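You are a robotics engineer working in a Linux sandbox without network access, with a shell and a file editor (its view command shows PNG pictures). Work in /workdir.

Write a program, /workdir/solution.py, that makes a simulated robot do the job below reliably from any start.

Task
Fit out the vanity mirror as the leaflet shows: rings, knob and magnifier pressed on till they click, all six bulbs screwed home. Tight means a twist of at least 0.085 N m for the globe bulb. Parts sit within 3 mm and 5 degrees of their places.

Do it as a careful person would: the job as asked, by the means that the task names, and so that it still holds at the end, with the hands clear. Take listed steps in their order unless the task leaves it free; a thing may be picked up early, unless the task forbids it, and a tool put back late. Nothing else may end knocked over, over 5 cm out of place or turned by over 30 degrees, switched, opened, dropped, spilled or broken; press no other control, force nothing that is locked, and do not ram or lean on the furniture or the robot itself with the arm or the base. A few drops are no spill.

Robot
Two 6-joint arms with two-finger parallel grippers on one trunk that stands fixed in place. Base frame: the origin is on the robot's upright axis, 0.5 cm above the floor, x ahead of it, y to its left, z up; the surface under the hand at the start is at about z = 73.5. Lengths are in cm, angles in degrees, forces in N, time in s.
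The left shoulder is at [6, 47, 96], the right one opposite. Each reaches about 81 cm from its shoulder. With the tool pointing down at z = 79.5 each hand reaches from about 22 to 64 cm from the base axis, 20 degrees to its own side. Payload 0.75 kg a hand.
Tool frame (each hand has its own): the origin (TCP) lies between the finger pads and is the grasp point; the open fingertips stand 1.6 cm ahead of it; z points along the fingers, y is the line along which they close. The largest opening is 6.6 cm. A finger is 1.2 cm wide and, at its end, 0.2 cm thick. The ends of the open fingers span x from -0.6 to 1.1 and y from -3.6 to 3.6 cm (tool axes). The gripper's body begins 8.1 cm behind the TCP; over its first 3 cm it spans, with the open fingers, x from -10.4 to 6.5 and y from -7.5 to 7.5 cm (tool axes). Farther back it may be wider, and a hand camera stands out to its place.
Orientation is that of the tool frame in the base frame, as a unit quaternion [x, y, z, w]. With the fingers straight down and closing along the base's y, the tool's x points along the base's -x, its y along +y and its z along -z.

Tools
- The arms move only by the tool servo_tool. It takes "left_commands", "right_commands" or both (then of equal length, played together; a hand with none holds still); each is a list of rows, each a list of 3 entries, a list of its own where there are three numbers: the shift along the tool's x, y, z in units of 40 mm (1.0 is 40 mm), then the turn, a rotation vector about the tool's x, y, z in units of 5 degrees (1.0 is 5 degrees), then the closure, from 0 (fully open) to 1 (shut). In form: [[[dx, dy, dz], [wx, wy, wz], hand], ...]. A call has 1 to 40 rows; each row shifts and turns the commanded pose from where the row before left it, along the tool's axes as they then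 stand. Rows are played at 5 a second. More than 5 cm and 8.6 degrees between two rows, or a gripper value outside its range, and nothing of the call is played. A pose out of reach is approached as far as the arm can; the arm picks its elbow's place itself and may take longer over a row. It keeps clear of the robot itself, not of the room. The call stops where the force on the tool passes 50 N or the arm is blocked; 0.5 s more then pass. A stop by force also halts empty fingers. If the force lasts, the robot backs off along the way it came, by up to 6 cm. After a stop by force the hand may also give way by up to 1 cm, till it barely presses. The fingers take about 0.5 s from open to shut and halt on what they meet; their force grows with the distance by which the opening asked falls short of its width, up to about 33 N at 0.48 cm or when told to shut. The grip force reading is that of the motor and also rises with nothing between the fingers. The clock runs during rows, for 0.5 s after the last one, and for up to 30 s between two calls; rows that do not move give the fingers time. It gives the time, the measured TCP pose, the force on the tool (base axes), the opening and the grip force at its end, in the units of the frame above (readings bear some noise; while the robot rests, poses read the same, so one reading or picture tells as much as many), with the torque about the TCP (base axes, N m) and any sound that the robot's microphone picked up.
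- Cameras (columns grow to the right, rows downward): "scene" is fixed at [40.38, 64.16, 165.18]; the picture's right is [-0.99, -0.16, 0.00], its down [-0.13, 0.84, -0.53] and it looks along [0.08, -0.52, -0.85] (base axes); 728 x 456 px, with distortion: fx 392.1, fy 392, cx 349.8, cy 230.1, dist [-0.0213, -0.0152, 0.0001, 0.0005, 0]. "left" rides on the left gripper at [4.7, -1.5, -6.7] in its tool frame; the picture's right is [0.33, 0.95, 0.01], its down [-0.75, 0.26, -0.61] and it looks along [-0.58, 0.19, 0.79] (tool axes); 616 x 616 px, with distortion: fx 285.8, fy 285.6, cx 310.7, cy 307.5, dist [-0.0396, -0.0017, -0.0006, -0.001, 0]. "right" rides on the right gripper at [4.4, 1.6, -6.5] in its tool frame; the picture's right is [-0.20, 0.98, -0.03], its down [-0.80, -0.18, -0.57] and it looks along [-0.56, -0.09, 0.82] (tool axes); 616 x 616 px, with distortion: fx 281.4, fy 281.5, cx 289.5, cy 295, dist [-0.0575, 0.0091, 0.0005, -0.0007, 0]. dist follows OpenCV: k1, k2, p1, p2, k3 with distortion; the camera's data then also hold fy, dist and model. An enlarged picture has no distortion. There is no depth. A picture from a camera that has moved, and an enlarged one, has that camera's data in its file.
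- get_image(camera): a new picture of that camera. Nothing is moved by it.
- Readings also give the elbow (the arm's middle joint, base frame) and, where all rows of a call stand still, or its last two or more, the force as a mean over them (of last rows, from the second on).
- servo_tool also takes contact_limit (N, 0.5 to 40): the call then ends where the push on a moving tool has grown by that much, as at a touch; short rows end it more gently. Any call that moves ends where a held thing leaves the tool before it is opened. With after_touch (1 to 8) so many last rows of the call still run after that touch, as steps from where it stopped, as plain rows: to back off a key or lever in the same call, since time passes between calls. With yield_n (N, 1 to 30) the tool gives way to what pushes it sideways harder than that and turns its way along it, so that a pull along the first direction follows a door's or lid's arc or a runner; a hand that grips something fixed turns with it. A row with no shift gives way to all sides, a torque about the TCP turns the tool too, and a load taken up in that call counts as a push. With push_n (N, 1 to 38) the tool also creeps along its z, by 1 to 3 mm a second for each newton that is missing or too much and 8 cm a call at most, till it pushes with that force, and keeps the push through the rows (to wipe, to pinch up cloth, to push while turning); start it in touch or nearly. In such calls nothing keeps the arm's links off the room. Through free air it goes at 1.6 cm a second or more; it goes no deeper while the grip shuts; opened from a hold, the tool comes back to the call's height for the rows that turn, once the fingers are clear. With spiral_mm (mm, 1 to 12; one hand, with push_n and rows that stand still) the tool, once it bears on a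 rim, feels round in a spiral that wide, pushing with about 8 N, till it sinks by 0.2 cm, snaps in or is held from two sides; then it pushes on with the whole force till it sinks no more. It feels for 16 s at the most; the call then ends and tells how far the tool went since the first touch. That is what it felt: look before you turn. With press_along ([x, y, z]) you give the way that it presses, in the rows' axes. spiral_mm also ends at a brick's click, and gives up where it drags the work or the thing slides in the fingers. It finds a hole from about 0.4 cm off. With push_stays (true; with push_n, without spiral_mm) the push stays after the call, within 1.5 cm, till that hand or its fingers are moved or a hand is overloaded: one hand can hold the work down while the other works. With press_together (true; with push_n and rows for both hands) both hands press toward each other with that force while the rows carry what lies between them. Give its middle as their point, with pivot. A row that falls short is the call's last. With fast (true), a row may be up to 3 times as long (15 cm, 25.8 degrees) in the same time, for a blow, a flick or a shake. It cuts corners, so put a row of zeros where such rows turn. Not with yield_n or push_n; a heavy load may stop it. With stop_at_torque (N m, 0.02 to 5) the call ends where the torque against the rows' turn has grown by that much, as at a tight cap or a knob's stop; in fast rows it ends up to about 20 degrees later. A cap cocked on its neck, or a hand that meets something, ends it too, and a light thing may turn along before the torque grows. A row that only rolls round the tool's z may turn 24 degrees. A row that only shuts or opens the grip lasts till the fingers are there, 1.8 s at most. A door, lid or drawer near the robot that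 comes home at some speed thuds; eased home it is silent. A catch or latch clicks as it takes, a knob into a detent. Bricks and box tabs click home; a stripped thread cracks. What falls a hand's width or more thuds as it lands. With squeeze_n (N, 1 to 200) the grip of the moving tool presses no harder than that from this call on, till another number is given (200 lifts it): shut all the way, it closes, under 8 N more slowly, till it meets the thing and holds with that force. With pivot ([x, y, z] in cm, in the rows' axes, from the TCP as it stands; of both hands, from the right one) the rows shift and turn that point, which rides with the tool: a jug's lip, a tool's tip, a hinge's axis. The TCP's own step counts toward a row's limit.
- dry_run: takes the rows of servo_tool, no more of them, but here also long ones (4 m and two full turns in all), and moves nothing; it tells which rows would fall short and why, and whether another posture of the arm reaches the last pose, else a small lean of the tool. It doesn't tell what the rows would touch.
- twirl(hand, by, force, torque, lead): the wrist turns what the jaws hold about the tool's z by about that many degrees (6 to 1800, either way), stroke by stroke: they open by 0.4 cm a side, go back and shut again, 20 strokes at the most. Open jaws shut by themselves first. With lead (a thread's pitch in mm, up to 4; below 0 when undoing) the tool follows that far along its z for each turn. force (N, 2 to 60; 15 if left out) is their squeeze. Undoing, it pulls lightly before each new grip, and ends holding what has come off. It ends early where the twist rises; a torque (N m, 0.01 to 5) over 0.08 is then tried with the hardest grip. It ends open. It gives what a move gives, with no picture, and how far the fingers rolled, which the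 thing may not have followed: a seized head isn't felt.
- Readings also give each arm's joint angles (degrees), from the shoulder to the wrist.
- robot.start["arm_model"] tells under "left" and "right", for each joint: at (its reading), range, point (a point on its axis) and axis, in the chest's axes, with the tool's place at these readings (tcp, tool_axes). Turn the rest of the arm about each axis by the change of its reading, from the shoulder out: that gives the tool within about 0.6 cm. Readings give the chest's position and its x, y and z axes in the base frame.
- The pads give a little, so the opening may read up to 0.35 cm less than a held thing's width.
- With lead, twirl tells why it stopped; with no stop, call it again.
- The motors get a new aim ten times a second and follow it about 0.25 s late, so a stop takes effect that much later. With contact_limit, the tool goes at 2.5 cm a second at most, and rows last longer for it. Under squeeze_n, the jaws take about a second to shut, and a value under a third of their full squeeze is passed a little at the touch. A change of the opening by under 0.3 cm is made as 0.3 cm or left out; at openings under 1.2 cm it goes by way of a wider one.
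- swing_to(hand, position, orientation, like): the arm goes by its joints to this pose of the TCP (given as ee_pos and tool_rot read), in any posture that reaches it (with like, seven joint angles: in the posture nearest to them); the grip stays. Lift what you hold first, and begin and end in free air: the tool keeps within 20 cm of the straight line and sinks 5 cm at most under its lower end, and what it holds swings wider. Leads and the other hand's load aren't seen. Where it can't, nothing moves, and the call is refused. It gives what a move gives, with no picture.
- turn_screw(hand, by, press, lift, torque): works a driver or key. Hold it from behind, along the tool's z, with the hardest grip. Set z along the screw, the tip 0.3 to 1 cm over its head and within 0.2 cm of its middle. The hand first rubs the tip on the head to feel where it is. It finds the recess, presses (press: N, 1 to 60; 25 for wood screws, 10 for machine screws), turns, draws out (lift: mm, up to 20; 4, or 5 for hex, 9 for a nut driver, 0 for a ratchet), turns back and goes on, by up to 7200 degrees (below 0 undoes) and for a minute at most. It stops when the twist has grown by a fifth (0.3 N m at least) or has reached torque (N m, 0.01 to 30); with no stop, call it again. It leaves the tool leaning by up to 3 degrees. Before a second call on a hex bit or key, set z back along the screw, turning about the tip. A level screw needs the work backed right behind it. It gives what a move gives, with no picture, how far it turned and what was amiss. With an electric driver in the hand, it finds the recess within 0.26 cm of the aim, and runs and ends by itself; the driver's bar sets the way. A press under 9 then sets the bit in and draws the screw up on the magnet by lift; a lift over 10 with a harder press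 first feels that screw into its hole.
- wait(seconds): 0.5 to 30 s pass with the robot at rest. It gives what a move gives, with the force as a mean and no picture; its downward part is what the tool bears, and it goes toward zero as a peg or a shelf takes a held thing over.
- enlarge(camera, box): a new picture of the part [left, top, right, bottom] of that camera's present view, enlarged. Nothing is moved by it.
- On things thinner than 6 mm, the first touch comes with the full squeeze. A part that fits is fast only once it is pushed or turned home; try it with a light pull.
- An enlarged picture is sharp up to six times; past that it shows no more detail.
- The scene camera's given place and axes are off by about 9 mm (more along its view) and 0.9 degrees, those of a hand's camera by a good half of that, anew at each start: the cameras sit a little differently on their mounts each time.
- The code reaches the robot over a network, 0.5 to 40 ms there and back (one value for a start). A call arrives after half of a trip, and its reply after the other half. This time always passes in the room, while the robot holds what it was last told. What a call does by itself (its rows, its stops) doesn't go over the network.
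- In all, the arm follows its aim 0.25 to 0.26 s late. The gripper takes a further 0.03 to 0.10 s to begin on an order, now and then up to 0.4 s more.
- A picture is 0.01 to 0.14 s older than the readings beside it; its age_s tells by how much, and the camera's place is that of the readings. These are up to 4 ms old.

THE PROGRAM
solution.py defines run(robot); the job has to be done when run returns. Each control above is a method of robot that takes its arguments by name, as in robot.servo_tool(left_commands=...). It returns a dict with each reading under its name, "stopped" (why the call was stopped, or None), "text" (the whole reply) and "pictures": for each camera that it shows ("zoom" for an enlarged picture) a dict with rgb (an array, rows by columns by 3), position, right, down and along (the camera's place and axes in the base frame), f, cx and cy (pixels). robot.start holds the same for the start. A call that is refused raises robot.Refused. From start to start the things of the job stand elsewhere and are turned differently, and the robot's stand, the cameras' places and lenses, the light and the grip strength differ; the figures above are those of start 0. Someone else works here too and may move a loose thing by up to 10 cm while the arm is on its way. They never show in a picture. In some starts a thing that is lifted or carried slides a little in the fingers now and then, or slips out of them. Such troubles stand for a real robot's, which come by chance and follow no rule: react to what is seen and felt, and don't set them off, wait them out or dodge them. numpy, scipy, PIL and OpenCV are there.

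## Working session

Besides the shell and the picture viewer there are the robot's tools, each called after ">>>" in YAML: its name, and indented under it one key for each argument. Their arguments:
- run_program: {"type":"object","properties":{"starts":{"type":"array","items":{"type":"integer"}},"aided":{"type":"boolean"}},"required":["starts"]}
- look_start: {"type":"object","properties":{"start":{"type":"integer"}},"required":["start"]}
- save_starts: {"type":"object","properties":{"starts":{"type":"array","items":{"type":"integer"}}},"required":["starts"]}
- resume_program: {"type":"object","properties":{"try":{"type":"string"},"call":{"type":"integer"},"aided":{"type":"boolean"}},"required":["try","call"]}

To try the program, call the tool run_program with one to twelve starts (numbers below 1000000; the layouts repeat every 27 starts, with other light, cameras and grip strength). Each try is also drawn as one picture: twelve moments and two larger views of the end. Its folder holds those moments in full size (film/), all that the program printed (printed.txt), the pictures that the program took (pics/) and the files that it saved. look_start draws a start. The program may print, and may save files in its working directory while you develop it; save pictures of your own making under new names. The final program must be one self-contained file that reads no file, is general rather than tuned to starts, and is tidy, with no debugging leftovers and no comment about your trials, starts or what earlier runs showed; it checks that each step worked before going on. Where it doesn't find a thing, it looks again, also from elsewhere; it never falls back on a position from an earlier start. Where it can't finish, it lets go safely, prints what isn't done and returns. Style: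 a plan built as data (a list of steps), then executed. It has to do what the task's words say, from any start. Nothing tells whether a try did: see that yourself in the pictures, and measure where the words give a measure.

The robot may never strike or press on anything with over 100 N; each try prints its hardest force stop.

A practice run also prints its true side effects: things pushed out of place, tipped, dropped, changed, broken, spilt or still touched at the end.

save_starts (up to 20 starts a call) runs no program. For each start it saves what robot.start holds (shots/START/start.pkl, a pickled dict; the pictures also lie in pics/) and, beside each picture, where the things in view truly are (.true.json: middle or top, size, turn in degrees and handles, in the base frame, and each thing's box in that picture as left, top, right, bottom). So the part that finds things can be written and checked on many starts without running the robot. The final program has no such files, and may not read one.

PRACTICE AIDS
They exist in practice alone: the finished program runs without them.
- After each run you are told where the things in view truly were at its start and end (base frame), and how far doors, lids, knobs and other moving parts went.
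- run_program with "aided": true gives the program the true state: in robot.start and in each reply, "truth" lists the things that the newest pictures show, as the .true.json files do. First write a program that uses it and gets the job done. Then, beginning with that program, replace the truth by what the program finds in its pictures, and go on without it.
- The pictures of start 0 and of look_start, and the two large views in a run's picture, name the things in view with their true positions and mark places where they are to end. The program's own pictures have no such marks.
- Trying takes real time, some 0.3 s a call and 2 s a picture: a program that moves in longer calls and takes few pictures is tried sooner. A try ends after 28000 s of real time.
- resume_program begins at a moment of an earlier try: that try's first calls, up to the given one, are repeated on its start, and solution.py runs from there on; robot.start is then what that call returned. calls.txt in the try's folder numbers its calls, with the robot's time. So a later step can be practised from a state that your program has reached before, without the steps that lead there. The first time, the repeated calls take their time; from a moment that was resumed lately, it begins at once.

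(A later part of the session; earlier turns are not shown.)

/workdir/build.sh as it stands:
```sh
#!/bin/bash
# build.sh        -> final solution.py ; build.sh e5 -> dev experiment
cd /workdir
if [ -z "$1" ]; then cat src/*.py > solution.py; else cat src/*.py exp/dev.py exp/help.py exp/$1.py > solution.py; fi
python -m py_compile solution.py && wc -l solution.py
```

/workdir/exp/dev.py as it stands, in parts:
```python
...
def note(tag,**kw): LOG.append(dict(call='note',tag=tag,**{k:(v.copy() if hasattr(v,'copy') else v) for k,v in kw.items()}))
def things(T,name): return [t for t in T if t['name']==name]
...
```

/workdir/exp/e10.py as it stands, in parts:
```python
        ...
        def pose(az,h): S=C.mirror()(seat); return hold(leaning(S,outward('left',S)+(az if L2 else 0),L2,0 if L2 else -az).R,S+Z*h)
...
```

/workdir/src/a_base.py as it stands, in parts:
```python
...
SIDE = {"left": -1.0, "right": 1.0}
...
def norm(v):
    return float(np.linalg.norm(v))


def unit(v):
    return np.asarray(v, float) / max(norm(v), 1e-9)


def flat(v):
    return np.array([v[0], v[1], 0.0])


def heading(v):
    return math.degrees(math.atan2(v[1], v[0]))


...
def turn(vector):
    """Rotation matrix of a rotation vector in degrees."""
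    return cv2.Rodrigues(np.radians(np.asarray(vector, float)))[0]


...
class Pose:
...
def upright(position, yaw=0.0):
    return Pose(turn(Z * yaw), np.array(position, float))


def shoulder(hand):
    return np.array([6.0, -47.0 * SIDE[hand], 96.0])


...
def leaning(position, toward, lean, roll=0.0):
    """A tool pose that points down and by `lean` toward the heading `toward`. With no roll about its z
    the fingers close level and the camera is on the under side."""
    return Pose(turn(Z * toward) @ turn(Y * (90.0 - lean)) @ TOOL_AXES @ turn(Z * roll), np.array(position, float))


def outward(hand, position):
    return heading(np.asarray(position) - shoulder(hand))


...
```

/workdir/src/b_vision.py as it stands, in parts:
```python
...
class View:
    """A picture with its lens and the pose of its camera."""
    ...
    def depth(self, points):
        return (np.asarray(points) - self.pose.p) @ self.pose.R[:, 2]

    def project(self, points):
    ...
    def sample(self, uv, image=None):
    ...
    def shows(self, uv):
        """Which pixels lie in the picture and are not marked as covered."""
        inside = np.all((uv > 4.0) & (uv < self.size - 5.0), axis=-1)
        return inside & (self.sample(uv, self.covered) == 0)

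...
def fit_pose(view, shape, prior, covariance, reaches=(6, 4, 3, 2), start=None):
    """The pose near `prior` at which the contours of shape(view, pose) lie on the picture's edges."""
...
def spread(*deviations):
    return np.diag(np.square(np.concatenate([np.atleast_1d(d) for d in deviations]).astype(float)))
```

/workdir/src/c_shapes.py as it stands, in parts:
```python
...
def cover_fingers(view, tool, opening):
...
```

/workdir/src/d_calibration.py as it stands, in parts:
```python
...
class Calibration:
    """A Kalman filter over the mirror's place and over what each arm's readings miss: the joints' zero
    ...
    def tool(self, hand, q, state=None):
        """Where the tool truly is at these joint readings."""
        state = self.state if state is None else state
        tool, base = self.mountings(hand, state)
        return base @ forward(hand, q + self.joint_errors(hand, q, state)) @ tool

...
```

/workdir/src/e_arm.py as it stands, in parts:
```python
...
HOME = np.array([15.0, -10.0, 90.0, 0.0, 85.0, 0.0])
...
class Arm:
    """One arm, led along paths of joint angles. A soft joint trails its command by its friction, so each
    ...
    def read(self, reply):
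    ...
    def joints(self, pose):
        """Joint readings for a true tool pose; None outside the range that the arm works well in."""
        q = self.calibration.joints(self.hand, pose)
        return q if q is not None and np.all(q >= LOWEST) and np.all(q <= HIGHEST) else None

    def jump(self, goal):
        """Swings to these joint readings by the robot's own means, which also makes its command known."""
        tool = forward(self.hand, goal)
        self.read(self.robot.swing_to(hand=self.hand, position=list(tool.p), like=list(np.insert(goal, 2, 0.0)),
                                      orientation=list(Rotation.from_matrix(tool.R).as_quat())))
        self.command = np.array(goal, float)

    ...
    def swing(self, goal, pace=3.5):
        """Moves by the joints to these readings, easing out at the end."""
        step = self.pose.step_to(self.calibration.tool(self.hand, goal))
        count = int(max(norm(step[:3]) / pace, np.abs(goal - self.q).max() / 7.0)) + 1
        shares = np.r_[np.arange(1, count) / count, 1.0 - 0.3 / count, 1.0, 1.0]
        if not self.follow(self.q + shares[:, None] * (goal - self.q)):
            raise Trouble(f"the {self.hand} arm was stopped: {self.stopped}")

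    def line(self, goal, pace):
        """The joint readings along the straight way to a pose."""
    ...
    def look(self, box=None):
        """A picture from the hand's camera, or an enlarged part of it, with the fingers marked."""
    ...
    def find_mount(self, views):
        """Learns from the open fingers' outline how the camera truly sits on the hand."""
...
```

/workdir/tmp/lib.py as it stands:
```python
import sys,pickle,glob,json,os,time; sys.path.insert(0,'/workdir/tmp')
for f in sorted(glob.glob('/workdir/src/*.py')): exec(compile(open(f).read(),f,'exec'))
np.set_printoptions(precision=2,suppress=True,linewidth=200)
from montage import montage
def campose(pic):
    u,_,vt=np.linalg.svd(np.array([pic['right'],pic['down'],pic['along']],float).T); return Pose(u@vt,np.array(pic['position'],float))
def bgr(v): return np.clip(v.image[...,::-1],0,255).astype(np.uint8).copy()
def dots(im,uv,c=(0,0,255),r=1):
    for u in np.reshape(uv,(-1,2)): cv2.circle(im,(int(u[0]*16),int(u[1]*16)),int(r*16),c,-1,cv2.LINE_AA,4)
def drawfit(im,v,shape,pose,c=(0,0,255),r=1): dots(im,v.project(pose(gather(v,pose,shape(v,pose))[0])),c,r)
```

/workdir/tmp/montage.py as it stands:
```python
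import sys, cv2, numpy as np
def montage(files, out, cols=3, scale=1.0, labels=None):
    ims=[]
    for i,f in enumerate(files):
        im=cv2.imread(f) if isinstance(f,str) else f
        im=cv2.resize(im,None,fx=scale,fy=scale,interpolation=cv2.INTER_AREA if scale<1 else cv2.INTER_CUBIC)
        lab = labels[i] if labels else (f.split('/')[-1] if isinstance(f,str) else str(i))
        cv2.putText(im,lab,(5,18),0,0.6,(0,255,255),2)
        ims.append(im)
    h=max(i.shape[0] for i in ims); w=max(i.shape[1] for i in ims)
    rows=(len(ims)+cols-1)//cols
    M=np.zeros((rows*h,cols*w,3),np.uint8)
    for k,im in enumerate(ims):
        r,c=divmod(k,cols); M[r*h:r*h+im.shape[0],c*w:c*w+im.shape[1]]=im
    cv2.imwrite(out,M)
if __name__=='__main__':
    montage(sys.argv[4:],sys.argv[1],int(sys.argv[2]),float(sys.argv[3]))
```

View /workdir/tmp/m0.png

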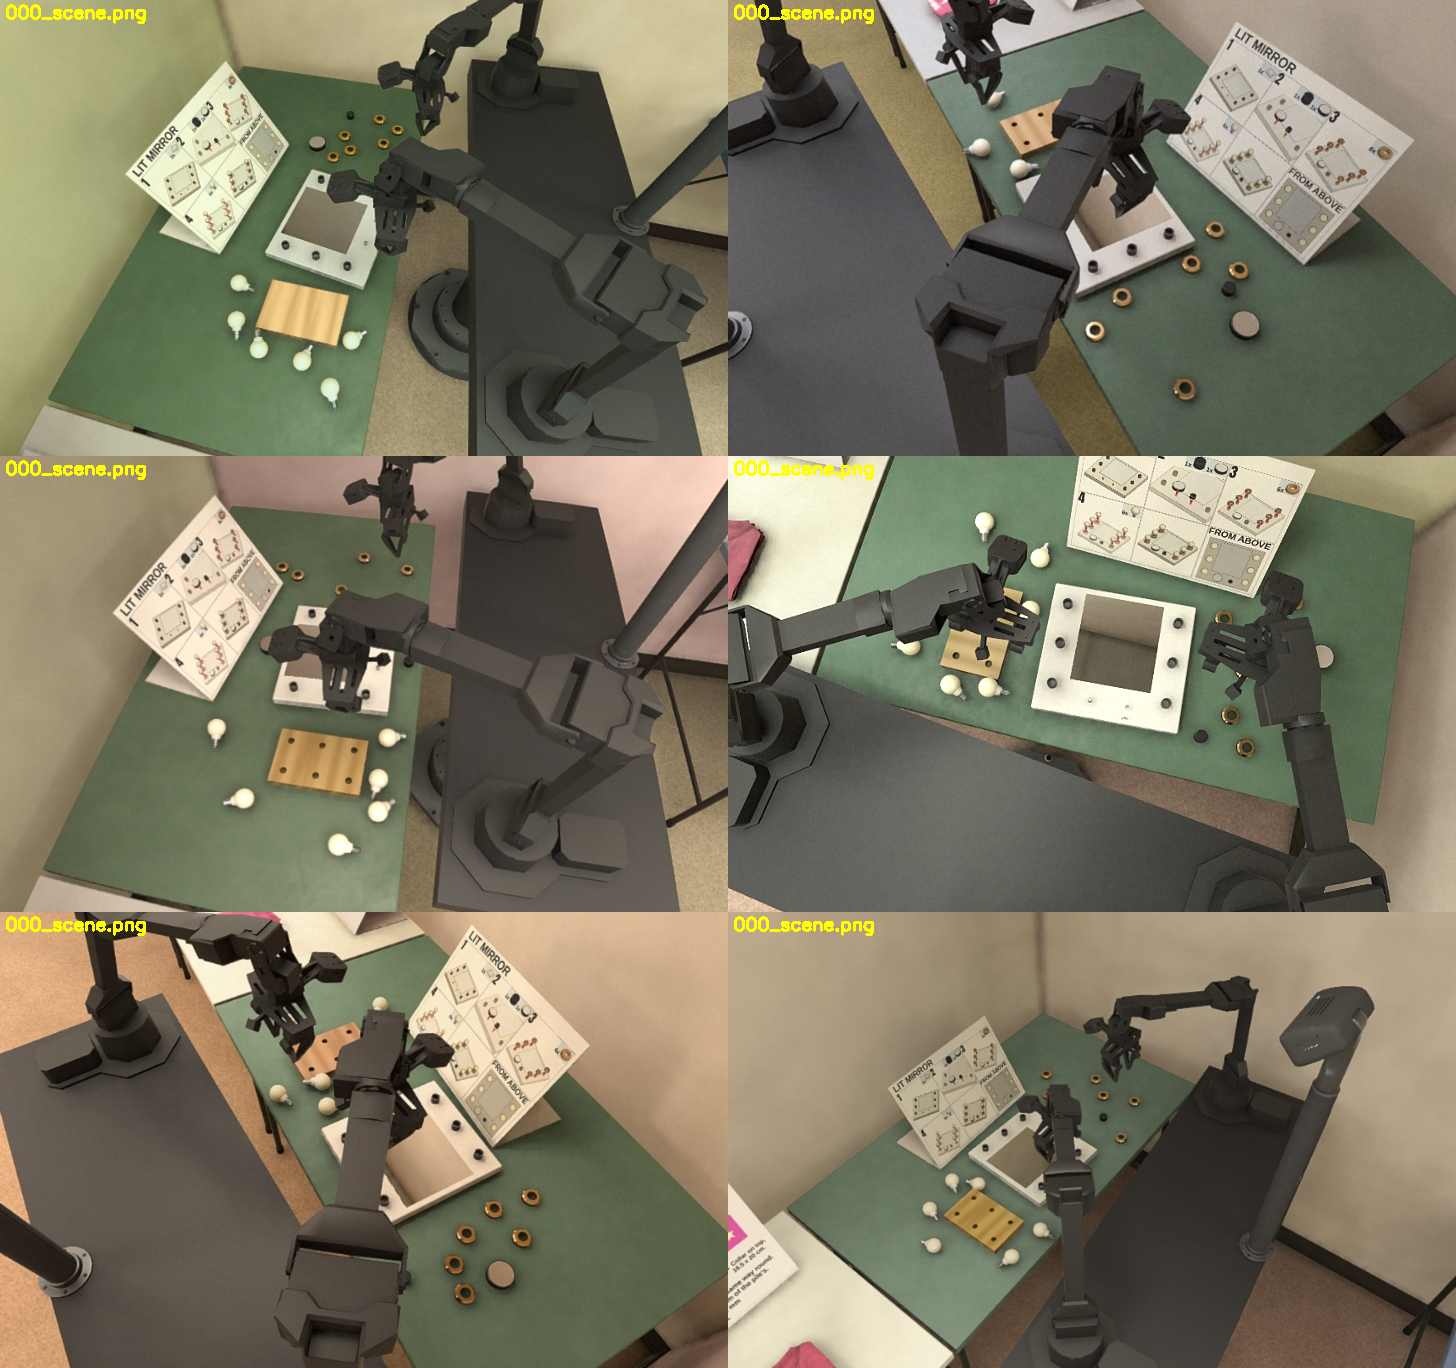

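```bash
cd /workdir
sed -i 's/^HOME = .*/HOME = np.array([0.0, 2.0, 103.0, 0.0, 75.0, 0.0])/' src/e_arm.py
cat > exp/e11.py <<'E'
def main(robot):
    C=Calibration(); A={h:Arm(robot,h,C) for h in SIDE}
    ms=things(robot.start['truth'],'vanity mirror')
    for a in A.values(): a.jump(HOME)
    robot.get_image(camera='scene')
    for h,a in A.items():
        for w in (0,20,40,60):
            a.swing(HOME+np.eye(6)[0]*w); a.look(); note('sweep',hand=h,q=a.q)
            ms=ms or things(robot.truth,'vanity mirror')
        c=np.add(ms[0]['centre'],[0,0,.5])
        for back,z,lean,roll in((14,12,0,50),(14,12,0,-50),(8,11,30,0)):
            p=c+Z*z-back*unit(flat(c-shoulder(h))); a.swing(a.joints(leaning(p,outward(h,p),lean,roll))); a.look(); note('calib',hand=h,q=a.q)
        a.swing(HOME)
E
./build.sh e11
```

```text
818 solution.py
```

>>> run_program:
  starts: [1,7,11,16,20,3,15,12]
  aided: true

```text
start 1: the program ran to its end; ended at 10 s after 11 calls; force stops 0; side effects: none; picture: runs/017_start1/film.png
truly, at the start (base frame, cm): 
truly, at the end (base frame, cm): 
Traceback (most recent call last):
  File "solution.py", line 752, in run
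    try: main(Spy(robot))
         ~~~~^^^^^^^^^^^^
  File "solution.py", line 815, in main
    c=np.add(ms[0]['centre'],[0,0,.5])
             ~~^^^
IndexError: list index out of range

start 7: the program ran to its end; ended at 10 s after 11 calls; force stops 0; side effects: none; picture: runs/017_start7/film.png
truly, at the start (base frame, cm): 
truly, at the end (base frame, cm): 
Traceback (most recent call last):
  File "solution.py", line 752, in run
    try: main(Spy(robot))
         ~~~~^^^^^^^^^^^^
  File "solution.py", line 815, in main
    c=np.add(ms[0]['centre'],[0,0,.5])
             ~~^^^
IndexError: list index out of range

start 11: the program ran to its end; ended at 10 s after 11 calls; force stops 0; side effects: none; picture: runs/017_start11/film.png
truly, at the start (base frame, cm): 
truly, at the end (base frame, cm): 
Traceback (most recent call last):
  File "solution.py", line 752, in run
    try: main(Spy(robot))
         ~~~~^^^^^^^^^^^^
  File "solution.py", line 815, in main
    c=np.add(ms[0]['centre'],[0,0,.5])
             ~~^^^
IndexError: list index out of range

start 16: the program ran to its end; ended at 9 s after 11 calls; force stops 0; side effects: none; picture: runs/017_start16/film.png
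truly, at the start (base frame, cm): 
truly, at the end (base frame, cm): 
Traceback (most recent call last):
  File "solution.py", line 752, in run
    try: main(Spy(robot))
         ~~~~^^^^^^^^^^^^
  File "solution.py", line 815, in main
    c=np.add(ms[0]['centre'],[0,0,.5])
             ~~^^^
IndexError: list index out of range

start 20: the program ran to its end; ended at 10 s after 11 calls; force stops 0; side effects: none; picture: runs/017_start20/film.png
truly, at the start (base frame, cm): 
truly, at the end (base frame, cm): 
Traceback (most recent call last):
  File "solution.py", line 752, in run
    try: main(Spy(robot))
         ~~~~^^^^^^^^^^^^
  File "solution.py", line 815, in main
    c=np.add(ms[0]['centre'],[0,0,.5])
             ~~^^^
IndexError: list index out of range

start 3: the program ran to its end; ended at 43 s after 33 calls; force stops 0; side effects: none; picture: runs/017_start3/film.png
truly, at the start (base frame, cm): vanity mirror middle [48.3, -8.1, 76.1], turned -97.0 degrees; trim ring middle [40.7, -26.0, 74.6], turned 63.0 degrees; trim ring middle [32.6, -28.9, 74.6], turned -176.0 degrees; trim ring middle [56.5, -27.7, 74.6], turned -94.0 degrees; trim ring middle [39.5, -46.1, 74.6], turned -30.0 degrees; trim ring middle [66.0, -24.1, 74.6], turned -138.0 degrees; trim ring middle [63.3, -34.0, 74.6], turned -143.0 degrees; globe bulb middle [68.6, 8.9, 75.5], turned 170.0 degrees; globe bulb middle [75.8, 21.3, 75.5], turned -152.0 degrees; globe bulb middle [46.2, 36.5, 75.6], turned -74.0 degrees; globe bulb middle [34.4, 23.1, 75.6], turned 66.0 degrees; globe bulb middle [40.9, 11.8, 75.6], turned -101.0 degrees; globe bulb middle [63.5, 14.5, 75.6], turned 167.0 degrees; dimmer knob middle [58.9, -36.0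, 74.8], turned -62.0 degrees; magnifying mirror middle [56.2, -43.2, 74.7], turned -129.0 degrees; bulb rack middle [52.1, 20.9, 75.0], turned -94.0 degrees
truly, at the end (base frame, cm): vanity mirror middle [48.3, -8.1, 76.1], turned -97.0 degrees; trim ring middle [40.7, -26.0, 74.6], turned 63.0 degrees; trim ring middle [32.6, -28.9, 74.6], turned -176.0 degrees; trim ring middle [56.5, -27.7, 74.6], turned -94.0 degrees; trim ring middle [39.5, -46.1, 74.6], turned -30.0 degrees; trim ring middle [66.0, -24.1, 74.6], turned -138.0 degrees; trim ring middle [63.3, -34.0, 74.6], turned -143.0 degrees; globe bulb middle [68.6, 8.9, 75.5], turned 170.0 degrees; globe bulb middle [75.8, 21.3, 75.5], turned -152.0 degrees; globe bulb middle [46.2, 36.5, 75.6], turned -74.0 degrees; globe bulb middle [34.4, 23.1, 75.6], turned 66.0 degrees; globe bulb middle [40.9, 11.8, 75.6], turned -101.0 degrees; globe bulb middle [63.5, 14.5, 75.6], turned 167.0 degrees; dimmer knob middle [58.9, -36.0, 74.8], turned -62.0 degrees; magnifying mirror middle [56.2, -43.2, 74.7], turned -129.0 degrees; bulb rack middle [52.1, 20.9, 75.0], turned -94.0 degrees

start 15: the program ran to its end; ended at 43 s after 33 calls; force stops 0; side effects: none; picture: runs/017_start15/film.png
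truly, at the start (base frame, cm): vanity mirror middle [47.4, -6.7, 75.4], turned 176.0 degrees; trim ring middle [39.9, -32.4, 74.0], turned -167.0 degrees; trim ring middle [45.8, -28.8, 74.0], turned -120.0 degrees; trim ring middle [62.5, -29.6, 74.0], turned -7.0 degrees; trim ring middle [38.1, -38.0, 74.0], turned -120.0 degrees; trim ring middle [54.0, -27.6, 74.0], turned -108.0 degrees; trim ring middle [54.7, -35.3, 74.0], turned 46.0 degrees; globe bulb middle [39.0, 12.5, 74.8], turned -104.0 degrees; globe bulb middle [50.9, 14.1, 74.9], turned -133.0 degrees; globe bulb middle [30.3, 21.1, 74.9], turned -133.0 degrees; globe bulb middle [39.3, 20.3, 75.4], turned 64.0 degrees; globe bulb middle [44.1, 41.4, 74.8], turned -137.0 degrees; globe bulb middle [66.3, 34.4, 74.9], turned 130.0 degrees; dimmer knob middle [30.2, -29.4, 74.2], turned 162.0 degrees; magnifying mirror middle [46.1, -38.8, 74.1], turned -13.0 degrees; bulb rack middle [47.3, 27.5, 74.4], turned -93.0 degrees
truly, at the end (base frame, cm): vanity mirror middle [47.4, -6.7, 75.4], turned 176.0 degrees; trim ring middle [39.9, -32.4, 74.0], turned -167.0 degrees; trim ring middle [45.8, -28.8, 74.0], turned -120.0 degrees; trim ring middle [62.5, -29.6, 74.0], turned -7.0 degrees; trim ring middle [38.1, -38.0, 74.0], turned -120.0 degrees; trim ring middle [54.0, -27.6, 74.0], turned -108.0 degrees; trim ring middle [54.7, -35.3, 74.0], turned 46.0 degrees; globe bulb middle [39.0, 12.5, 74.8], turned -104.0 degrees; globe bulb middle [50.9, 14.1, 74.9], turned -133.0 degrees; globe bulb middle [30.3, 21.1, 74.9], turned -133.0 degrees; globe bulb middle [39.3, 20.3, 75.4], turned 64.0 degrees; globe bulb middle [44.1, 41.4, 74.8], turned -137.0 degrees; globe bulb middle [66.3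, 34.4, 74.9], turned 130.0 degrees; dimmer knob middle [30.2, -29.4, 74.2], turned 162.0 degrees; magnifying mirror middle [46.1, -38.8, 74.1], turned -13.0 degrees; bulb rack middle [47.3, 27.5, 74.4], turned -93.0 degrees

start 12: the program ran to its end; ended at 43 s after 33 calls; force stops 0; side effects: none; picture: runs/017_start12/film.png
truly, at the start (base frame, cm): vanity mirror middle [43.3, -9.2, 76.7], turned -80.0 degrees; trim ring middle [35.1, -40.6, 75.3], turned 120.0 degrees; trim ring middle [50.5, -35.4, 75.3], turned -115.0 degrees; trim ring middle [40.3, -35.7, 75.3], turned 3.0 degrees; trim ring middle [59.4, -28.1, 75.3], turned 178.0 degrees; trim ring middle [69.0, -41.4, 75.3], turned 169.0 degrees; trim ring middle [56.9, -37.1, 75.3], turned 14.0 degrees; globe bulb middle [28.3, 11.6, 76.2], turned -177.0 degrees; globe bulb middle [45.3, 11.3, 76.2], turned 70.0 degrees; globe bulb middle [30.3, 32.6, 76.2], turned 15.0 degrees; globe bulb middle [60.6, 27.4, 76.2], turned 109.0 degrees; globe bulb middle [25.5, 19.2, 76.1], turned 157.0 degrees; globe bulb middle [59.3, 13.3, 76.1], turned -91.0 degrees; dimmer knob middle [34.0, -31.1, 75.5], turned 101.0 degrees; magnifying mirror middle [58.9, -50.1, 75.4], turned -15.0 degrees; bulb rack middle [39.3, 18.9, 75.7], turned -84.0 degrees
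truly, at the end (base frame, cm): vanity mirror middle [43.3, -9.2, 76.7], turned -80.0 degrees; trim ring middle [35.1, -40.6, 75.3], turned 120.0 degrees; trim ring middle [50.5, -35.4, 75.3], turned -115.0 degrees; trim ring middle [40.3, -35.7, 75.3], turned 3.0 degrees; trim ring middle [59.4, -28.1, 75.3], turned 178.0 degrees; trim ring middle [69.0, -41.4, 75.3], turned 169.0 degrees; trim ring middle [56.9, -37.1, 75.3], turned 14.0 degrees; globe bulb middle [28.3, 11.6, 76.2], turned -177.0 degrees; globe bulb middle [45.3, 11.3, 76.2], turned 70.0 degrees; globe bulb middle [30.3, 32.6, 76.2], turned 15.0 degrees; globe bulb middle [60.6, 27.4, 76.2], turned 109.0 degrees; globe bulb middle [25.5, 19.2, 76.1], turned 157.0 degrees; globe bulb middle [59.3, 13.3, 76.1], turned -91.0 degrees; dimmer knob middle [34.0, -31.1, 75.5], turned 101.0 degrees; magnifying mirror middle [58.9, -50.1, 75.4], turned -15.0 degrees; bulb rack middle [39.3, 18.9, 75.7], turned -84.0 degrees
```

```bash
cd /workdir && ls runs/017_start1/pics runs/017_start3/pics | head -40; python - <<'E'
import sys,glob; sys.path.insert(0,'tmp')
from montage import montage
montage([sorted(glob.glob(f'runs/017_start{n}/pics/*scene.png'))[-1] for n in (1,7,11,16,20,3)],'tmp/m0.png',2,1.0,[str(n) for n in (1,7,11,16,20,3)])
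E
```

```text
runs/017_start1/pics:
000_left.json
000_left.png
000_right.json
000_right.png
000_scene.json
000_scene.png
003_scene.json
003_scene.png
005_left.json
005_left.png
007_left.json
007_left.png
009_left.json
009_left.png
012_left.json
012_left.png

runs/017_start3/pics:
000_left.json
000_left.png
000_right.json
000_right.png
000_scene.json
000_scene.png
003_scene.json
003_scene.png
005_left.json
005_left.png
007_left.json
007_left.png
009_left.json
009_left.png
012_left.json
012_left.png
014_left.json
014_left.png
017_left.json
017_left.png
019_left.json
```

View /workdir/tmp/m0.png

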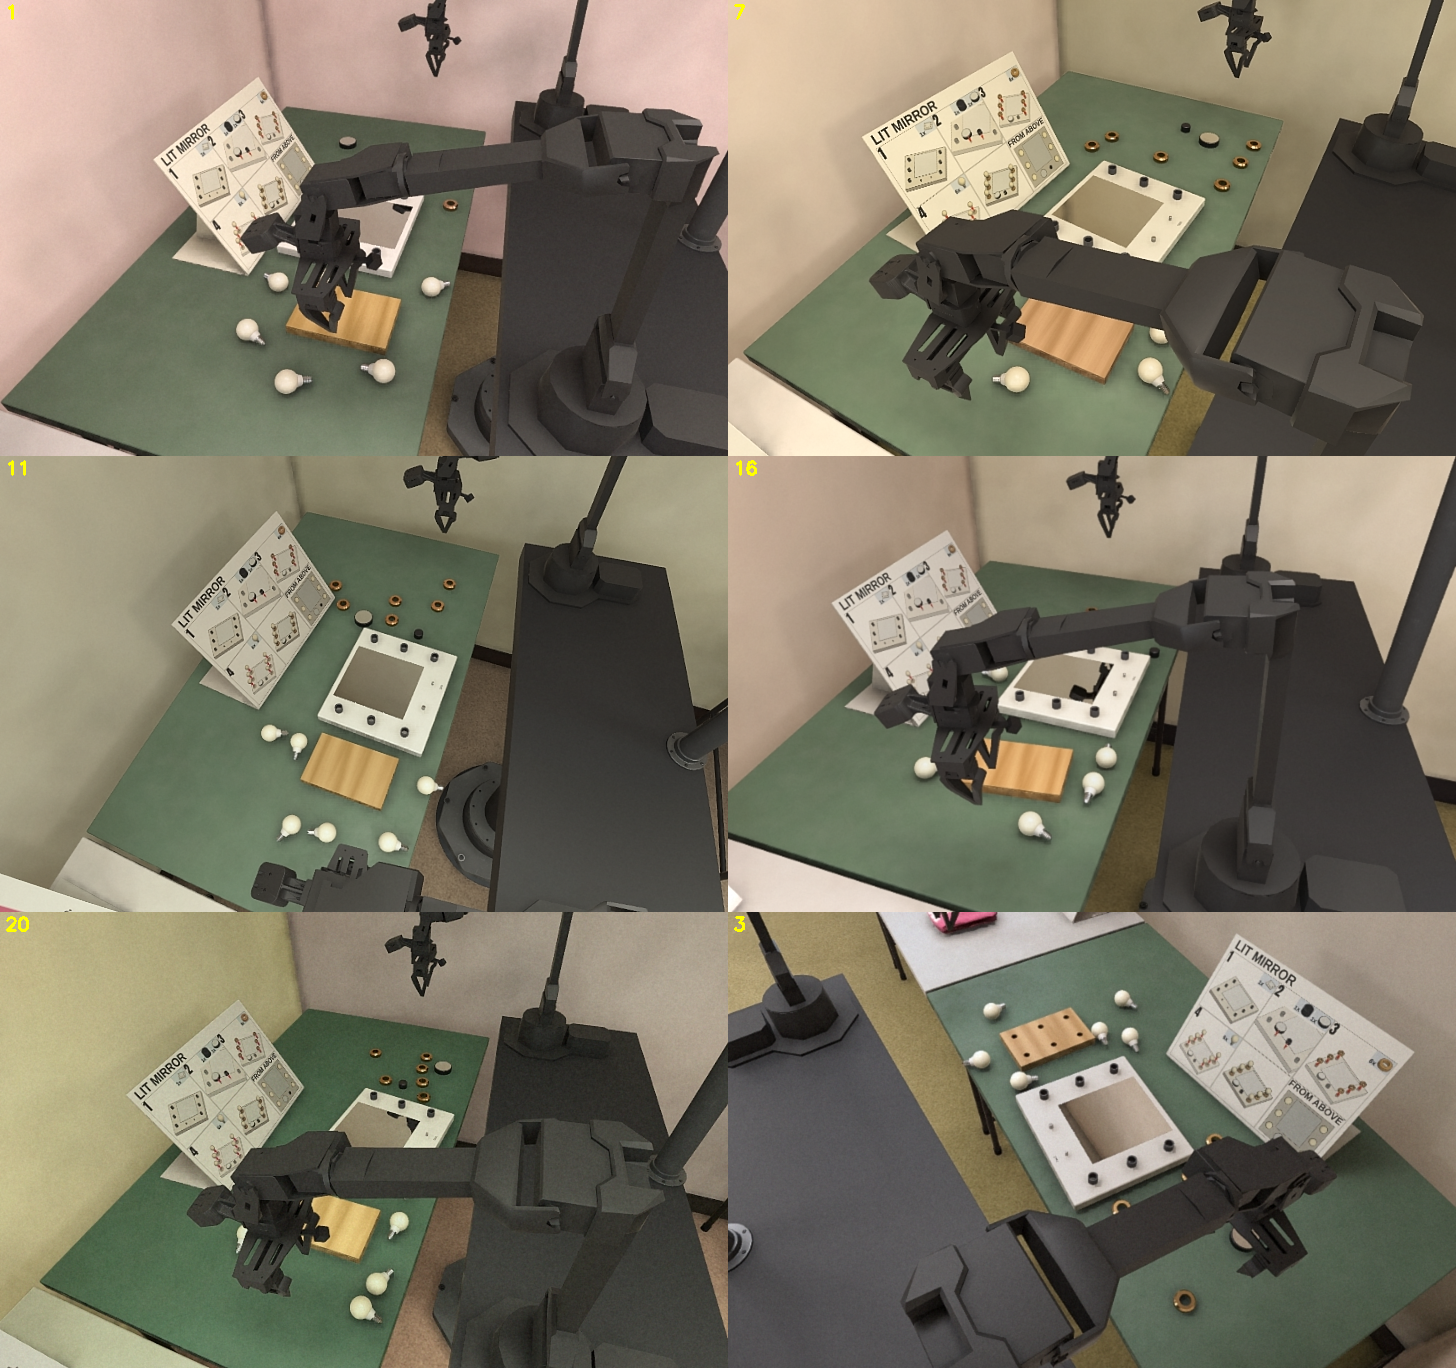

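```bash
cd /workdir && python - <<'E'
import sys,glob; sys.path.insert(0,'tmp')
from montage import montage
L=sorted(glob.glob('runs/017_start3/pics/*left.png'))[1:5]; R=sorted(glob.glob('runs/017_start3/pics/*right.png'))[1:5]
montage(L+R,'tmp/m0.png',4,.75)
E
```

```text
(no output)
```

View /workdir/tmp/m0.png

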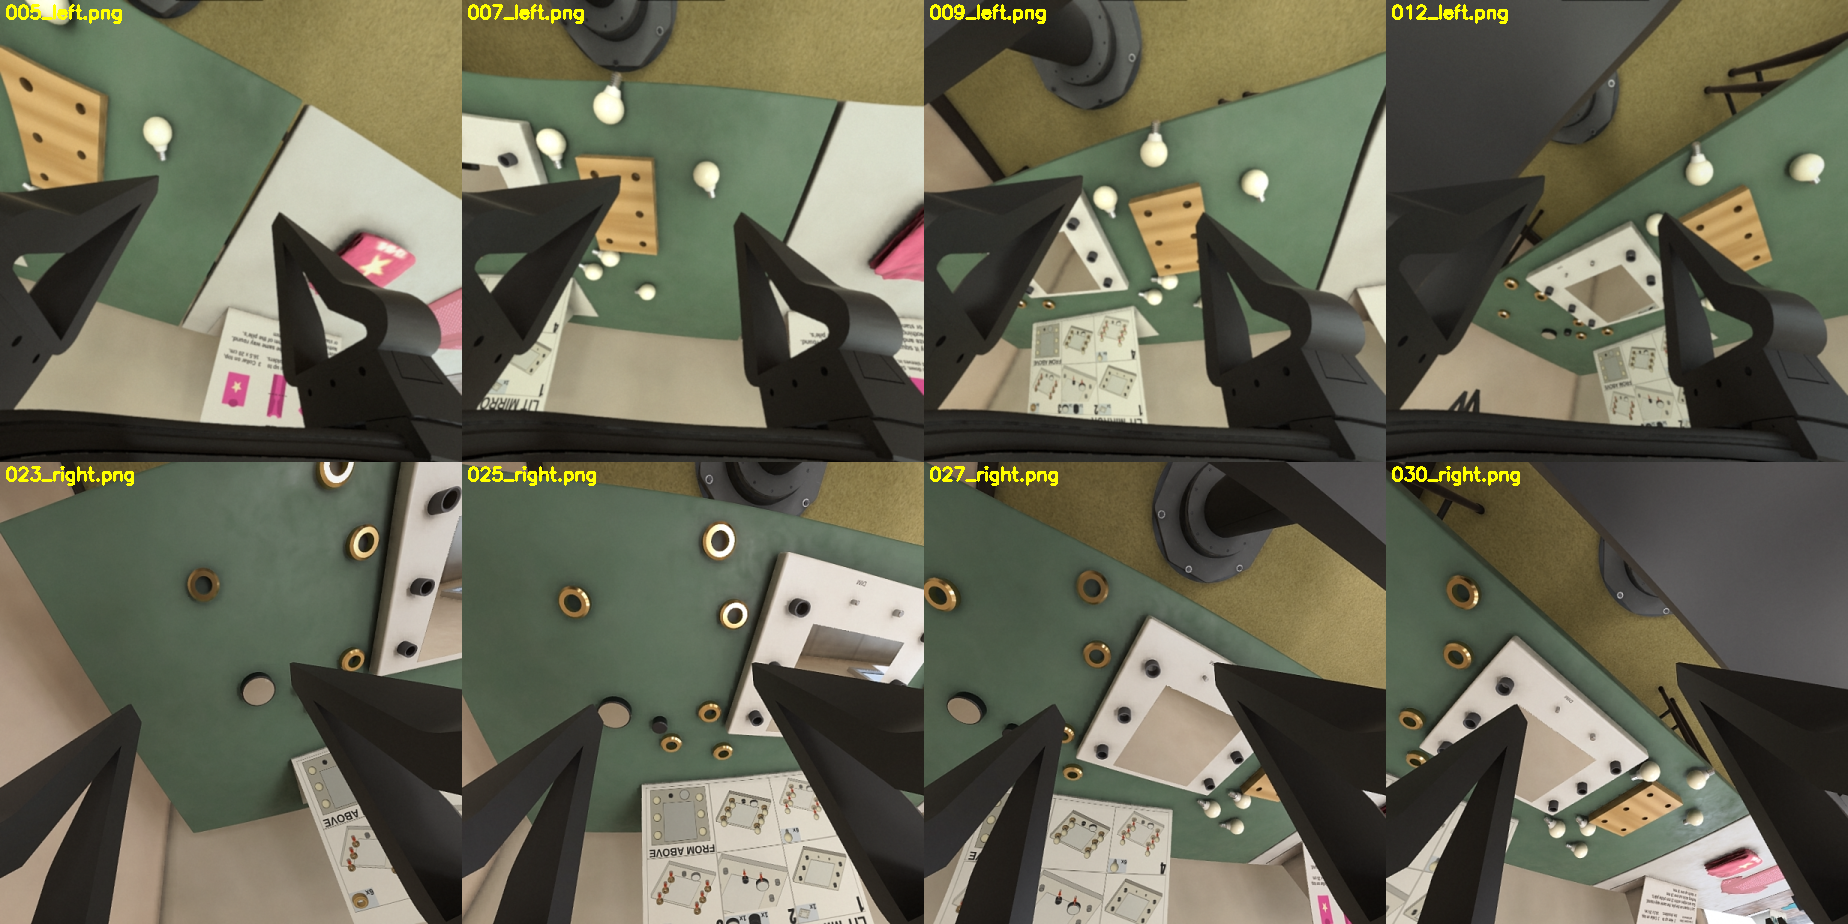

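```bash
cd /workdir && cat > tmp/c1.py <<'E'
exec(open('tmp/lib.py').read())
import collections
S=collections.defaultdict(list); tab=[]
for n in range(27):
  for h in('left','right'):
    f=f'shots/{n}/pics/000_{h}.true.json'
    if not os.path.exists(f): continue
    T=json.load(open(f))['things']; im=cv2.GaussianBlur(cv2.imread(f'shots/{n}/pics/000_{h}.png')[...,::-1].astype(np.float32),(0,0),.7)
    L=np.log(im+8); g=L[...,1]-.5*(L[...,0]+L[...,2]); g[im[...,1]<45]=-1
    ref=np.median(L[g>np.percentile(g,88)],0); tab.append(np.exp(ref)-8); D=L-ref
    for t in T:
        l,u,r,b=t['box']; w,hh=r-l,b-u
        if t['name'] in('trim ring','dimmer knob','magnifying mirror','globe bulb','bulb rack','vanity mirror') and min(w,hh)>10:
            P=D[max(0,u+hh//6):b-hh//6,max(0,l+w//6):r-w//6].reshape(-1,3)
            if len(P)==0: continue
            F=np.c_[P[:,0]-P[:,1],P[:,0]-P[:,2],P[:,1]]
            S[t['name']].append(np.median(F,0) if t['name']!='vanity mirror' else np.median(F[F[:,2]>np.percentile(F[:,2],70)],0))
    S['table'].extend(np.percentile(np.c_[D[...,0].ravel()-D[...,1].ravel(),D[...,0].ravel()-D[...,2].ravel(),D[...,1].ravel()][(g>np.percentile(g,82)).ravel()],[3,97],axis=0))
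print(np.percentile(tab,[0,10,50,90,100],axis=0)); tab=np.array(tab); print(np.percentile(np.log(tab[:,1]/tab[:,0]),[0,10,50,90,100]))
for k,v in S.items(): print(k,len(v)); print(np.percentile(v,[2,10,25,50,75,90,98],axis=0).T)
lf=[]
for n in range(27):
  for f in glob.glob(f'shots/{n}/pics/*.true.json'):
    for t in json.load(open(f))['things']:
        if t['name'] not in('trim ring','dimmer knob','magnifying mirror','globe bulb','vanity mirror'): lf.append((t['name'],tuple(t['size']),n,tuple(t['centre']),t['yaw']))
print(collections.Counter(x[:2] for x in lf)); print([x[2:] for x in sorted(set(lf)) if 'rack' not in x[0]][:30])
E
python tmp/c1.py
```

```text
Traceback (most recent call last):
  File "/workdir/tmp/c1.py", line 12, in <module>
    l,u,r,b=t['box']; w,hh=r-l,b-u
            ~^^^^^^^
KeyError: 'box'
```

```bash
cd /workdir && sed -i "s/l,u,r,b=t\['box'\]/l,u,r,b=t.get('box',(0,0,0,0))/" tmp/c1.py && python tmp/c1.py
```

```text
[[ 59.91  72.83  54.14]
 [ 74.84  88.04  67.74]
 [ 92.9  109.73  86.98]
 [105.45 126.12 101.86]
 [114.71 134.19 113.34]]
[0.05 0.09 0.16 0.22 0.33]
vanity mirror 44
[[ 0.12  0.13  0.15  0.17  0.2   0.22  0.25]
 [-0.13 -0.03  0.01  0.04  0.08  0.11  0.12]
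 [ 0.47  0.51  0.57  0.66  0.76  0.85  0.9 ]]
globe bulb 138
[[ 0.1   0.14  0.15  0.17  0.2   0.22  0.25]
 [-0.    0.03  0.07  0.12  0.15  0.18  0.21]
 [-0.17  0.31  0.43  0.53  0.61  0.69  0.77]]
bulb rack 34
[[ 0.14  0.23  0.29  0.33  0.37  0.39  0.42]
 [ 0.04  0.15  0.37  0.48  0.54  0.63  0.67]
 [-0.4  -0.21  0.11  0.23  0.34  0.41  0.7 ]]
table 88
[[-0.03 -0.02 -0.02  0.01  0.04  0.21  0.37]
 [-0.06 -0.04 -0.04  0.    0.06  0.41  0.71]
 [-0.42 -0.31 -0.25 -0.01  0.21  0.28  0.35]]
trim ring 157
[[ 0.18  0.29  0.33  0.37  0.41  0.45  0.51]
 [ 0.11  0.51  0.57  0.63  0.7   0.77  0.85]
 [-0.54 -0.36 -0.27 -0.16 -0.05  0.05  0.16]]
magnifying mirror 23
[[ 0.18  0.19  0.21  0.22  0.26  0.3   0.32]
 [ 0.05  0.11  0.14  0.17  0.24  0.26  0.28]
 [-0.26 -0.07  0.12  0.28  0.39  0.46  0.52]]
dimmer knob 26
[[ 0.02  0.14  0.16  0.19  0.21  0.24  0.26]
 [-0.04 -0.01  0.02  0.07  0.08  0.1   0.12]
 [-1.15 -0.91 -0.85 -0.78 -0.71 -0.5   0.1 ]]
Counter({('bulb rack', (12.4, 19.4, 2.1)): 66, ('leaflet', (42.0, 19.3, 26.5)): 3})
[(2, (75.7, 4.2, 86.6), -97.0)]
```

```bash
cd /workdir && cat > src/f_search.py <<'E'


# ---------------------------------------------------------------- searching the table

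CELL, CHART_CORNER, CHART_SIZE = 0.5, np.array([10.0, -75.0]), (190, 300)
CHART = CHART_CORNER + CELL * np.stack(np.indices(CHART_SIZE), -1)
USUAL_TABLE = 74.0

# Rectangles (left, near, right, far, weight) in a thing's own frame; each is laid over those before it.
MIRROR_PATCHES = [(-18.0, -16.5, 18.0, 16.5, -1.0), (-15.0, -13.5, 15.0, 13.5, 1.0), (-8.3, -6.4, 8.3, 12.2, -0.3)]
RACK_PATCHES = [(-8.0, -11.5, 8.0, 11.5, -1.0), (-6.2, -9.7, 6.2, 9.7, 1.0)]
LEAFLET_PATCHES = [(-4.0, -25.0, 2.0, 25.0, -1.0), (0.0, -21.0, 4.0, 21.0, 1.0)]


def ramp(values, low, high):
    return np.clip((values - low) / (high - low), 0.0, 1.0)


def chart_points(height):
    return np.dstack([CHART, np.broadcast_to(height, CHART_SIZE)])


def look_up(view, points, farthest=75.0):
    """The colours at these points, and whether the view shows them from near enough."""
    uv = view.project(points)
    near = (view.depth(points) > 1.0) & (np.linalg.norm(points - view.pose.p, axis=-1) < farthest)
    return view.sample(uv), view.shows(uv) & near


def table_colour(views):
    """The usual colour of the greenest part of what these views show at the table's height."""
    sights = [look_up(view, chart_points(USUAL_TABLE), 55.0) for view in views]
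    colours = np.concatenate([colours[shown & (colours[..., 1] > 40.0)] for colours, shown in sights])
    greenness = colours[:, 1] / (colours[:, 0] + 1.0)
    return np.median(colours[greenness > np.percentile(greenness, 70)], axis=0)


def tones(view, colours):
    """How much redder, yellower and lighter than the table these colours are."""
    red, green, blue = np.moveaxis(np.log((colours + 8.0) / (view.table_colour + 8.0)), -1, 0)
    return red - green, red - blue, green


def greenish(red, yellow, light):
    return ramp(red, 0.16, 0.08) * ramp(light, -0.9, -0.6)


def whitish(red, yellow, light):
    return ramp(light, 0.15, 0.4) * ramp(yellow, 0.45, 0.3) * ramp(red, 0.06, 0.12)


def wooden(red, yellow, light):
    return ramp(yellow, 0.3, 0.5) * ramp(red, 0.15, 0.25)


def chart_of(views, height, likeness):
    """A plan of the level at this height: 1 where the views show the likeness, -1 where they don't."""
    total, count = np.zeros(CHART_SIZE), np.zeros(CHART_SIZE)
    for view in views:
        colours, shown = look_up(view, chart_points(height))
        total += shown * (2.0 * likeness(*tones(view, colours)) - 1.0)
        count += shown
    return total / np.maximum(count, 1.0)


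def best_place(chart, patches, yaws, height):
    """The upright pose at which the patches match the chart best, and how well, up to 1."""
    half = int(np.linalg.norm(np.abs(patches[0][:4]).reshape(2, 2).max(0)) / CELL) + 2
    offsets = CELL * (np.stack(np.indices((2 * half + 1,) * 2), -1) - half)
    best = (None, -1.0)
    for yaw in yaws:
        local, kernel = offsets @ turn(Z * yaw)[:2, :2], np.zeros(offsets.shape[:2])
        for *corners, weight in patches:
            kernel[np.all((local >= corners[:2]) & (local <= corners[2:]), axis=-1)] = weight
        match = cv2.filter2D(chart, -1, kernel / np.abs(kernel).sum(), borderType=cv2.BORDER_CONSTANT)
        if match.max() > best[1]:
            best = (upright([*CHART.reshape(-1, 2)[match.argmax()], height], yaw), match.max())
    return best


def search_mirror(view, shape, height, covariance):
    """The best fit of the mirror anywhere in the view."""
    place, _ = best_place(chart_of([view], height, whitish), MIRROR_PATCHES, range(0, 360, 6), height)
    starts = [place @ upright(np.zeros(3), yaw) for yaw in (0.0, 90.0, 180.0, 270.0)]
    fits = [fit_pose(view, shape, start, covariance, (24, 18, 14, 10, 8, 6, 4, 3, 2, 2)) for start in starts]
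    return max(fits, key=lambda fit: fit.support)
E
cat > tmp/off.py <<'E'
exec(open('/workdir/tmp/lib.py').read())
import copy
class Fake: pass
def load(run):
    L=pickle.load(open(f'/workdir/runs/{run}/log.pkl','rb')); rb=Fake(); rb.start=L[0]['r']; C=Calibration(); A={h:Arm(rb,h,C) for h in SIDE}; V=[]; T=[]
    for i,e in enumerate(L):
        for t in e.get('r',{}).get('truth') or []:
            if not any(t['name']==u['name'] and norm(np.subtract(t['centre'],u['centre']))<.5 for u in T): T.append(t)
        if e['call']=='note' and e['tag'] in('sweep','calib'):
            h=e['hand']; v=View(L[i-1]['r']['pictures'][h],None); v.hand,v.q,v.tag=h,e['q'],e['tag']; V.append(v)
    return C,A,V,T
def repose(v,C,A):
    P=C.tool(v.hand,v.q); v.pose=P@A[v.hand].mount; v.covered=np.zeros_like(v.covered); cover_fingers(v,P,6.6)
def bulbpose(t):
    R=turn(Z*(t['yaw']-90))@turn(Y*t['tilt']); return Pose(R,np.array(t['centre'])+1.25*R[:,2])
E
cat > tmp/c2.py <<'E'
exec(open('tmp/off.py').read())
for n in (1,7,11,16,20,3,15,12):
    C,A,V,T=load(f'017_start{n}')
    for h in SIDE:
        W=[v for v in V if v.hand==h and v.tag=='sweep']
        if not W: continue
        s=A[h].find_mount([copy.copy(v) for v in W])
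        for v in W: repose(v,C,A)
        tc=table_colour(W); print(n,h,round(s,2),tc,end=' ')
        for v in W[2:]:
            v.table_colour=tc; t0=time.time(); f=search_mirror(v,bare_mirror,76.7,spread([1.5]*3,[4,4,4])); print('|',round(f.support,2),f.matches,f.pose.p,round(heading(f.pose.R[:,0])),end=' ')
        print(round(time.time()-t0,1))
E
python tmp/c2.py
```

```text
1 left 1.0 [104.36 108.26  93.3 ] | 0.97 237 [53.05  2.55 77.66] 87 | 1.0 219 [52.79  2.61 77.64] 87 0.3
7 left 0.99 [106.28 115.82  95.96] | 0.32 110 [85.39  5.32 74.64] -95 | 0.94 322 [48.6  -6.74 76.62] -97 0.4
11 left 1.0 [ 91.99 110.38  87.38] | 0.99 177 [47.6  -7.27 78.05] -98 | 0.92 315 [47.04 -7.53 77.99] -98 0.4
16 left 1.0 [114.66 135.21 105.7 ] | 0.26 107 [81.51 -7.4  76.29] -110 | 0.95 302 [40.16 -9.59 77.41] -101 0.4
20 left 1.0 [ 86.09 103.73  80.73] | 0.36 108 [83.27  9.81 78.48] 7 | 1.0 311 [41.49 -2.45 77.15] -102 0.3
3 left 1.0 [ 98.16 120.32  92.48] | 0.3 102 [ 88.1  -14.73  75.41] 88 | 0.9 269 [48.82 -9.1  77.77] -98 0.4
3 right 1.0 [81.74 96.33 77.91] | 0.98 273 [47.52 -7.61 76.54] -93 | 0.99 255 [48.16 -6.8  76.93] -93 0.3
15 left 0.97 [101.35 127.93 100.71] | 0.36 116 [77.09 11.05 77.48] 178 | 0.94 314 [46.02 -7.37 75.84] 176 0.4
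15 right 1.0 [104.56 118.81 100.66] | 0.32 104 [56.24 -6.88 75.28] -6 | 0.97 237 [48.13 -6.96 76.5 ] 174 0.3
12 left 1.0 [ 98.48 131.73 104.62] | 0.32 110 [77.07 -1.51 76.49] 0 | 0.89 303 [43.74 -7.76 76.02] -80 0.4
12 right 1.0 [101.58 116.    88.67] | 0.99 252 [43.   -9.5  76.91] -80 | 1.0 271 [43.2  -9.63 76.89] -79 0.3
```

```bash
cd /workdir && ls runs/010_start25/pics/*.png | tr '\n' ' '; cat tmp/p1.py | head -30
```

```text
runs/010_start25/pics/000_left.png runs/010_start25/pics/000_right.png runs/010_start25/pics/000_scene.png runs/010_start25/pics/008_right.png runs/010_start25/pics/010_right.png runs/010_start25/pics/012_right.png runs/010_start25/pics/015_right.png runs/010_start25/pics/017_right.png runs/010_start25/pics/020_right.png runs/010_start25/pics/022_right.png __name__='x'
exec(open('tmp/k3.py').read())
from scipy.optimize import least_squares
B=[l for l in pickle.load(open('runs/007_start25/log.pkl','rb')) if 'pic' in l]
TZ=73.4
def view(i):
    l=B[i]; q=refine(B[i-1]); g=C.tool(l['h'],q); return View(l['pic'],g@mount[l['h']])
def tr(i,name):
    v=view(i); T=[t for t in B[i-1]['truth'] if t['name']==name]; return min(T,key=lambda t:norm(v.project(t['centre'])-308))
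def circ(v,P,r,h,ch,either=True,part=None):
    pts=circle(r,h,60); out=flat_=pts*[1,1,0]; c=curve(v,P,np.r_[pts[-1:],pts,pts[:1]],np.r_[out[-1:],out,out[:1]],ch,1,either)[0]
    eye=unit(flat(P.inverse()(v.pose.p))); d=(c.points*[1,1,0])@eye/r
    k=np.ones(len(d),bool) if part is None else d*part>0.1
    c.points,c.normals=c.points[k],c.normals[k]; return [c]
def fitp(idx,shape,pose0,th0,free,name):
    V=[view(i) for i in idx]; n=len(th0)
    z=np.r_[th0,np.zeros(6*len(V))]; pri=np.r_[[.3]*n,np.tile(free,len(V))]
    def pose(z,k): return pose0[k].nudged(z[n+6*k:n+6*k+6])
    for k,v in enumerate(V):
        s=best_shift(v,lambda v,P:shape(v,P,th0),pose0[k],[X,Y],.6,3); z[n+6*k:n+6*k+2]=(s.p-pose0[k].p)[:2]
    z0=z.copy()
    for reach in(12,8,6,4,3):
        E=[]
        for k,v in enumerate(V):
            P=pose(z,k); p,nr,ch,w,ei=gather(v,P,shape(v,P,z[:n])); uv=v.project(P(p)); o,fd=find_edges(v,uv,nr,ch,ei,reach); E.append(((uv+o[:,None]*nr)[fd],nr[fd]))
        def res(z):
            r=[]
            for k,v in enumerate(V):
                P=pose(z,k); p,nr,*_=gather(v,P,shape(v,P,z[:n])); uv=v.project(P(p)); e,en=E[k]
                D=np.linalg.norm(uv[None]-e[:,None],axis=2)+30*(1-en@nr.T); j=D.argmin(1); r.append(np.sum((uv[j]-e)*nr[j],1))
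```

```bash
cd /workdir && cat > tmp/c3.py <<'E'
exec(open('tmp/lib.py').read())
L=pickle.load(open('runs/010_start25/log.pkl','rb')); ims=[]; last=None
BOXES=[((-2.6,2.6),(-7.5,7.5),(-11.2,-8.1)),((-10.4,-2.6),(-3.0,3.0),(-13.5,-8.1)),((2.6,6.5),(-3.,3.),(-11.2,-6.)),((-3,3),(-4,4),(-23,-11.2))]
for e in L:
    r=e.get('r') or {}
    if 'left_ee_pos' in r: last=r
    if e['call']=='get_image' and 'right' in r['pictures']:
        pic=r['pictures']['right']; v=View(pic,campose(pic)); P=Pose(Rotation.from_quat(last['left_tool_rot']).as_matrix(),np.array(last['left_ee_pos']))
        im=np.clip(255*(bgr(v)/255.)**.55,0,255).astype(np.uint8)
        for b in BOXES:
            c=np.array([[x,y,z] for x in b[0] for y in b[1] for z in b[2]]); uv=v.project(P(c))
            for i in range(8):
                for j in (1,2,4):
                    if not i&j: cv2.line(im,tuple(uv[i].astype(int)),tuple(uv[i|j].astype(int)),(0,0,255),1)
        dots(im,v.project(P.p),(0,255,0),3); u=v.project(P([0,0,-8])).astype(int).clip(190,426); ims.append(im[u[1]-190:u[1]+190,u[0]-190:u[0]+190].copy())
montage(ims[:6],'tmp/m0.png',3,1.5)
E
python tmp/c3.py
```

```text
(no output)
```

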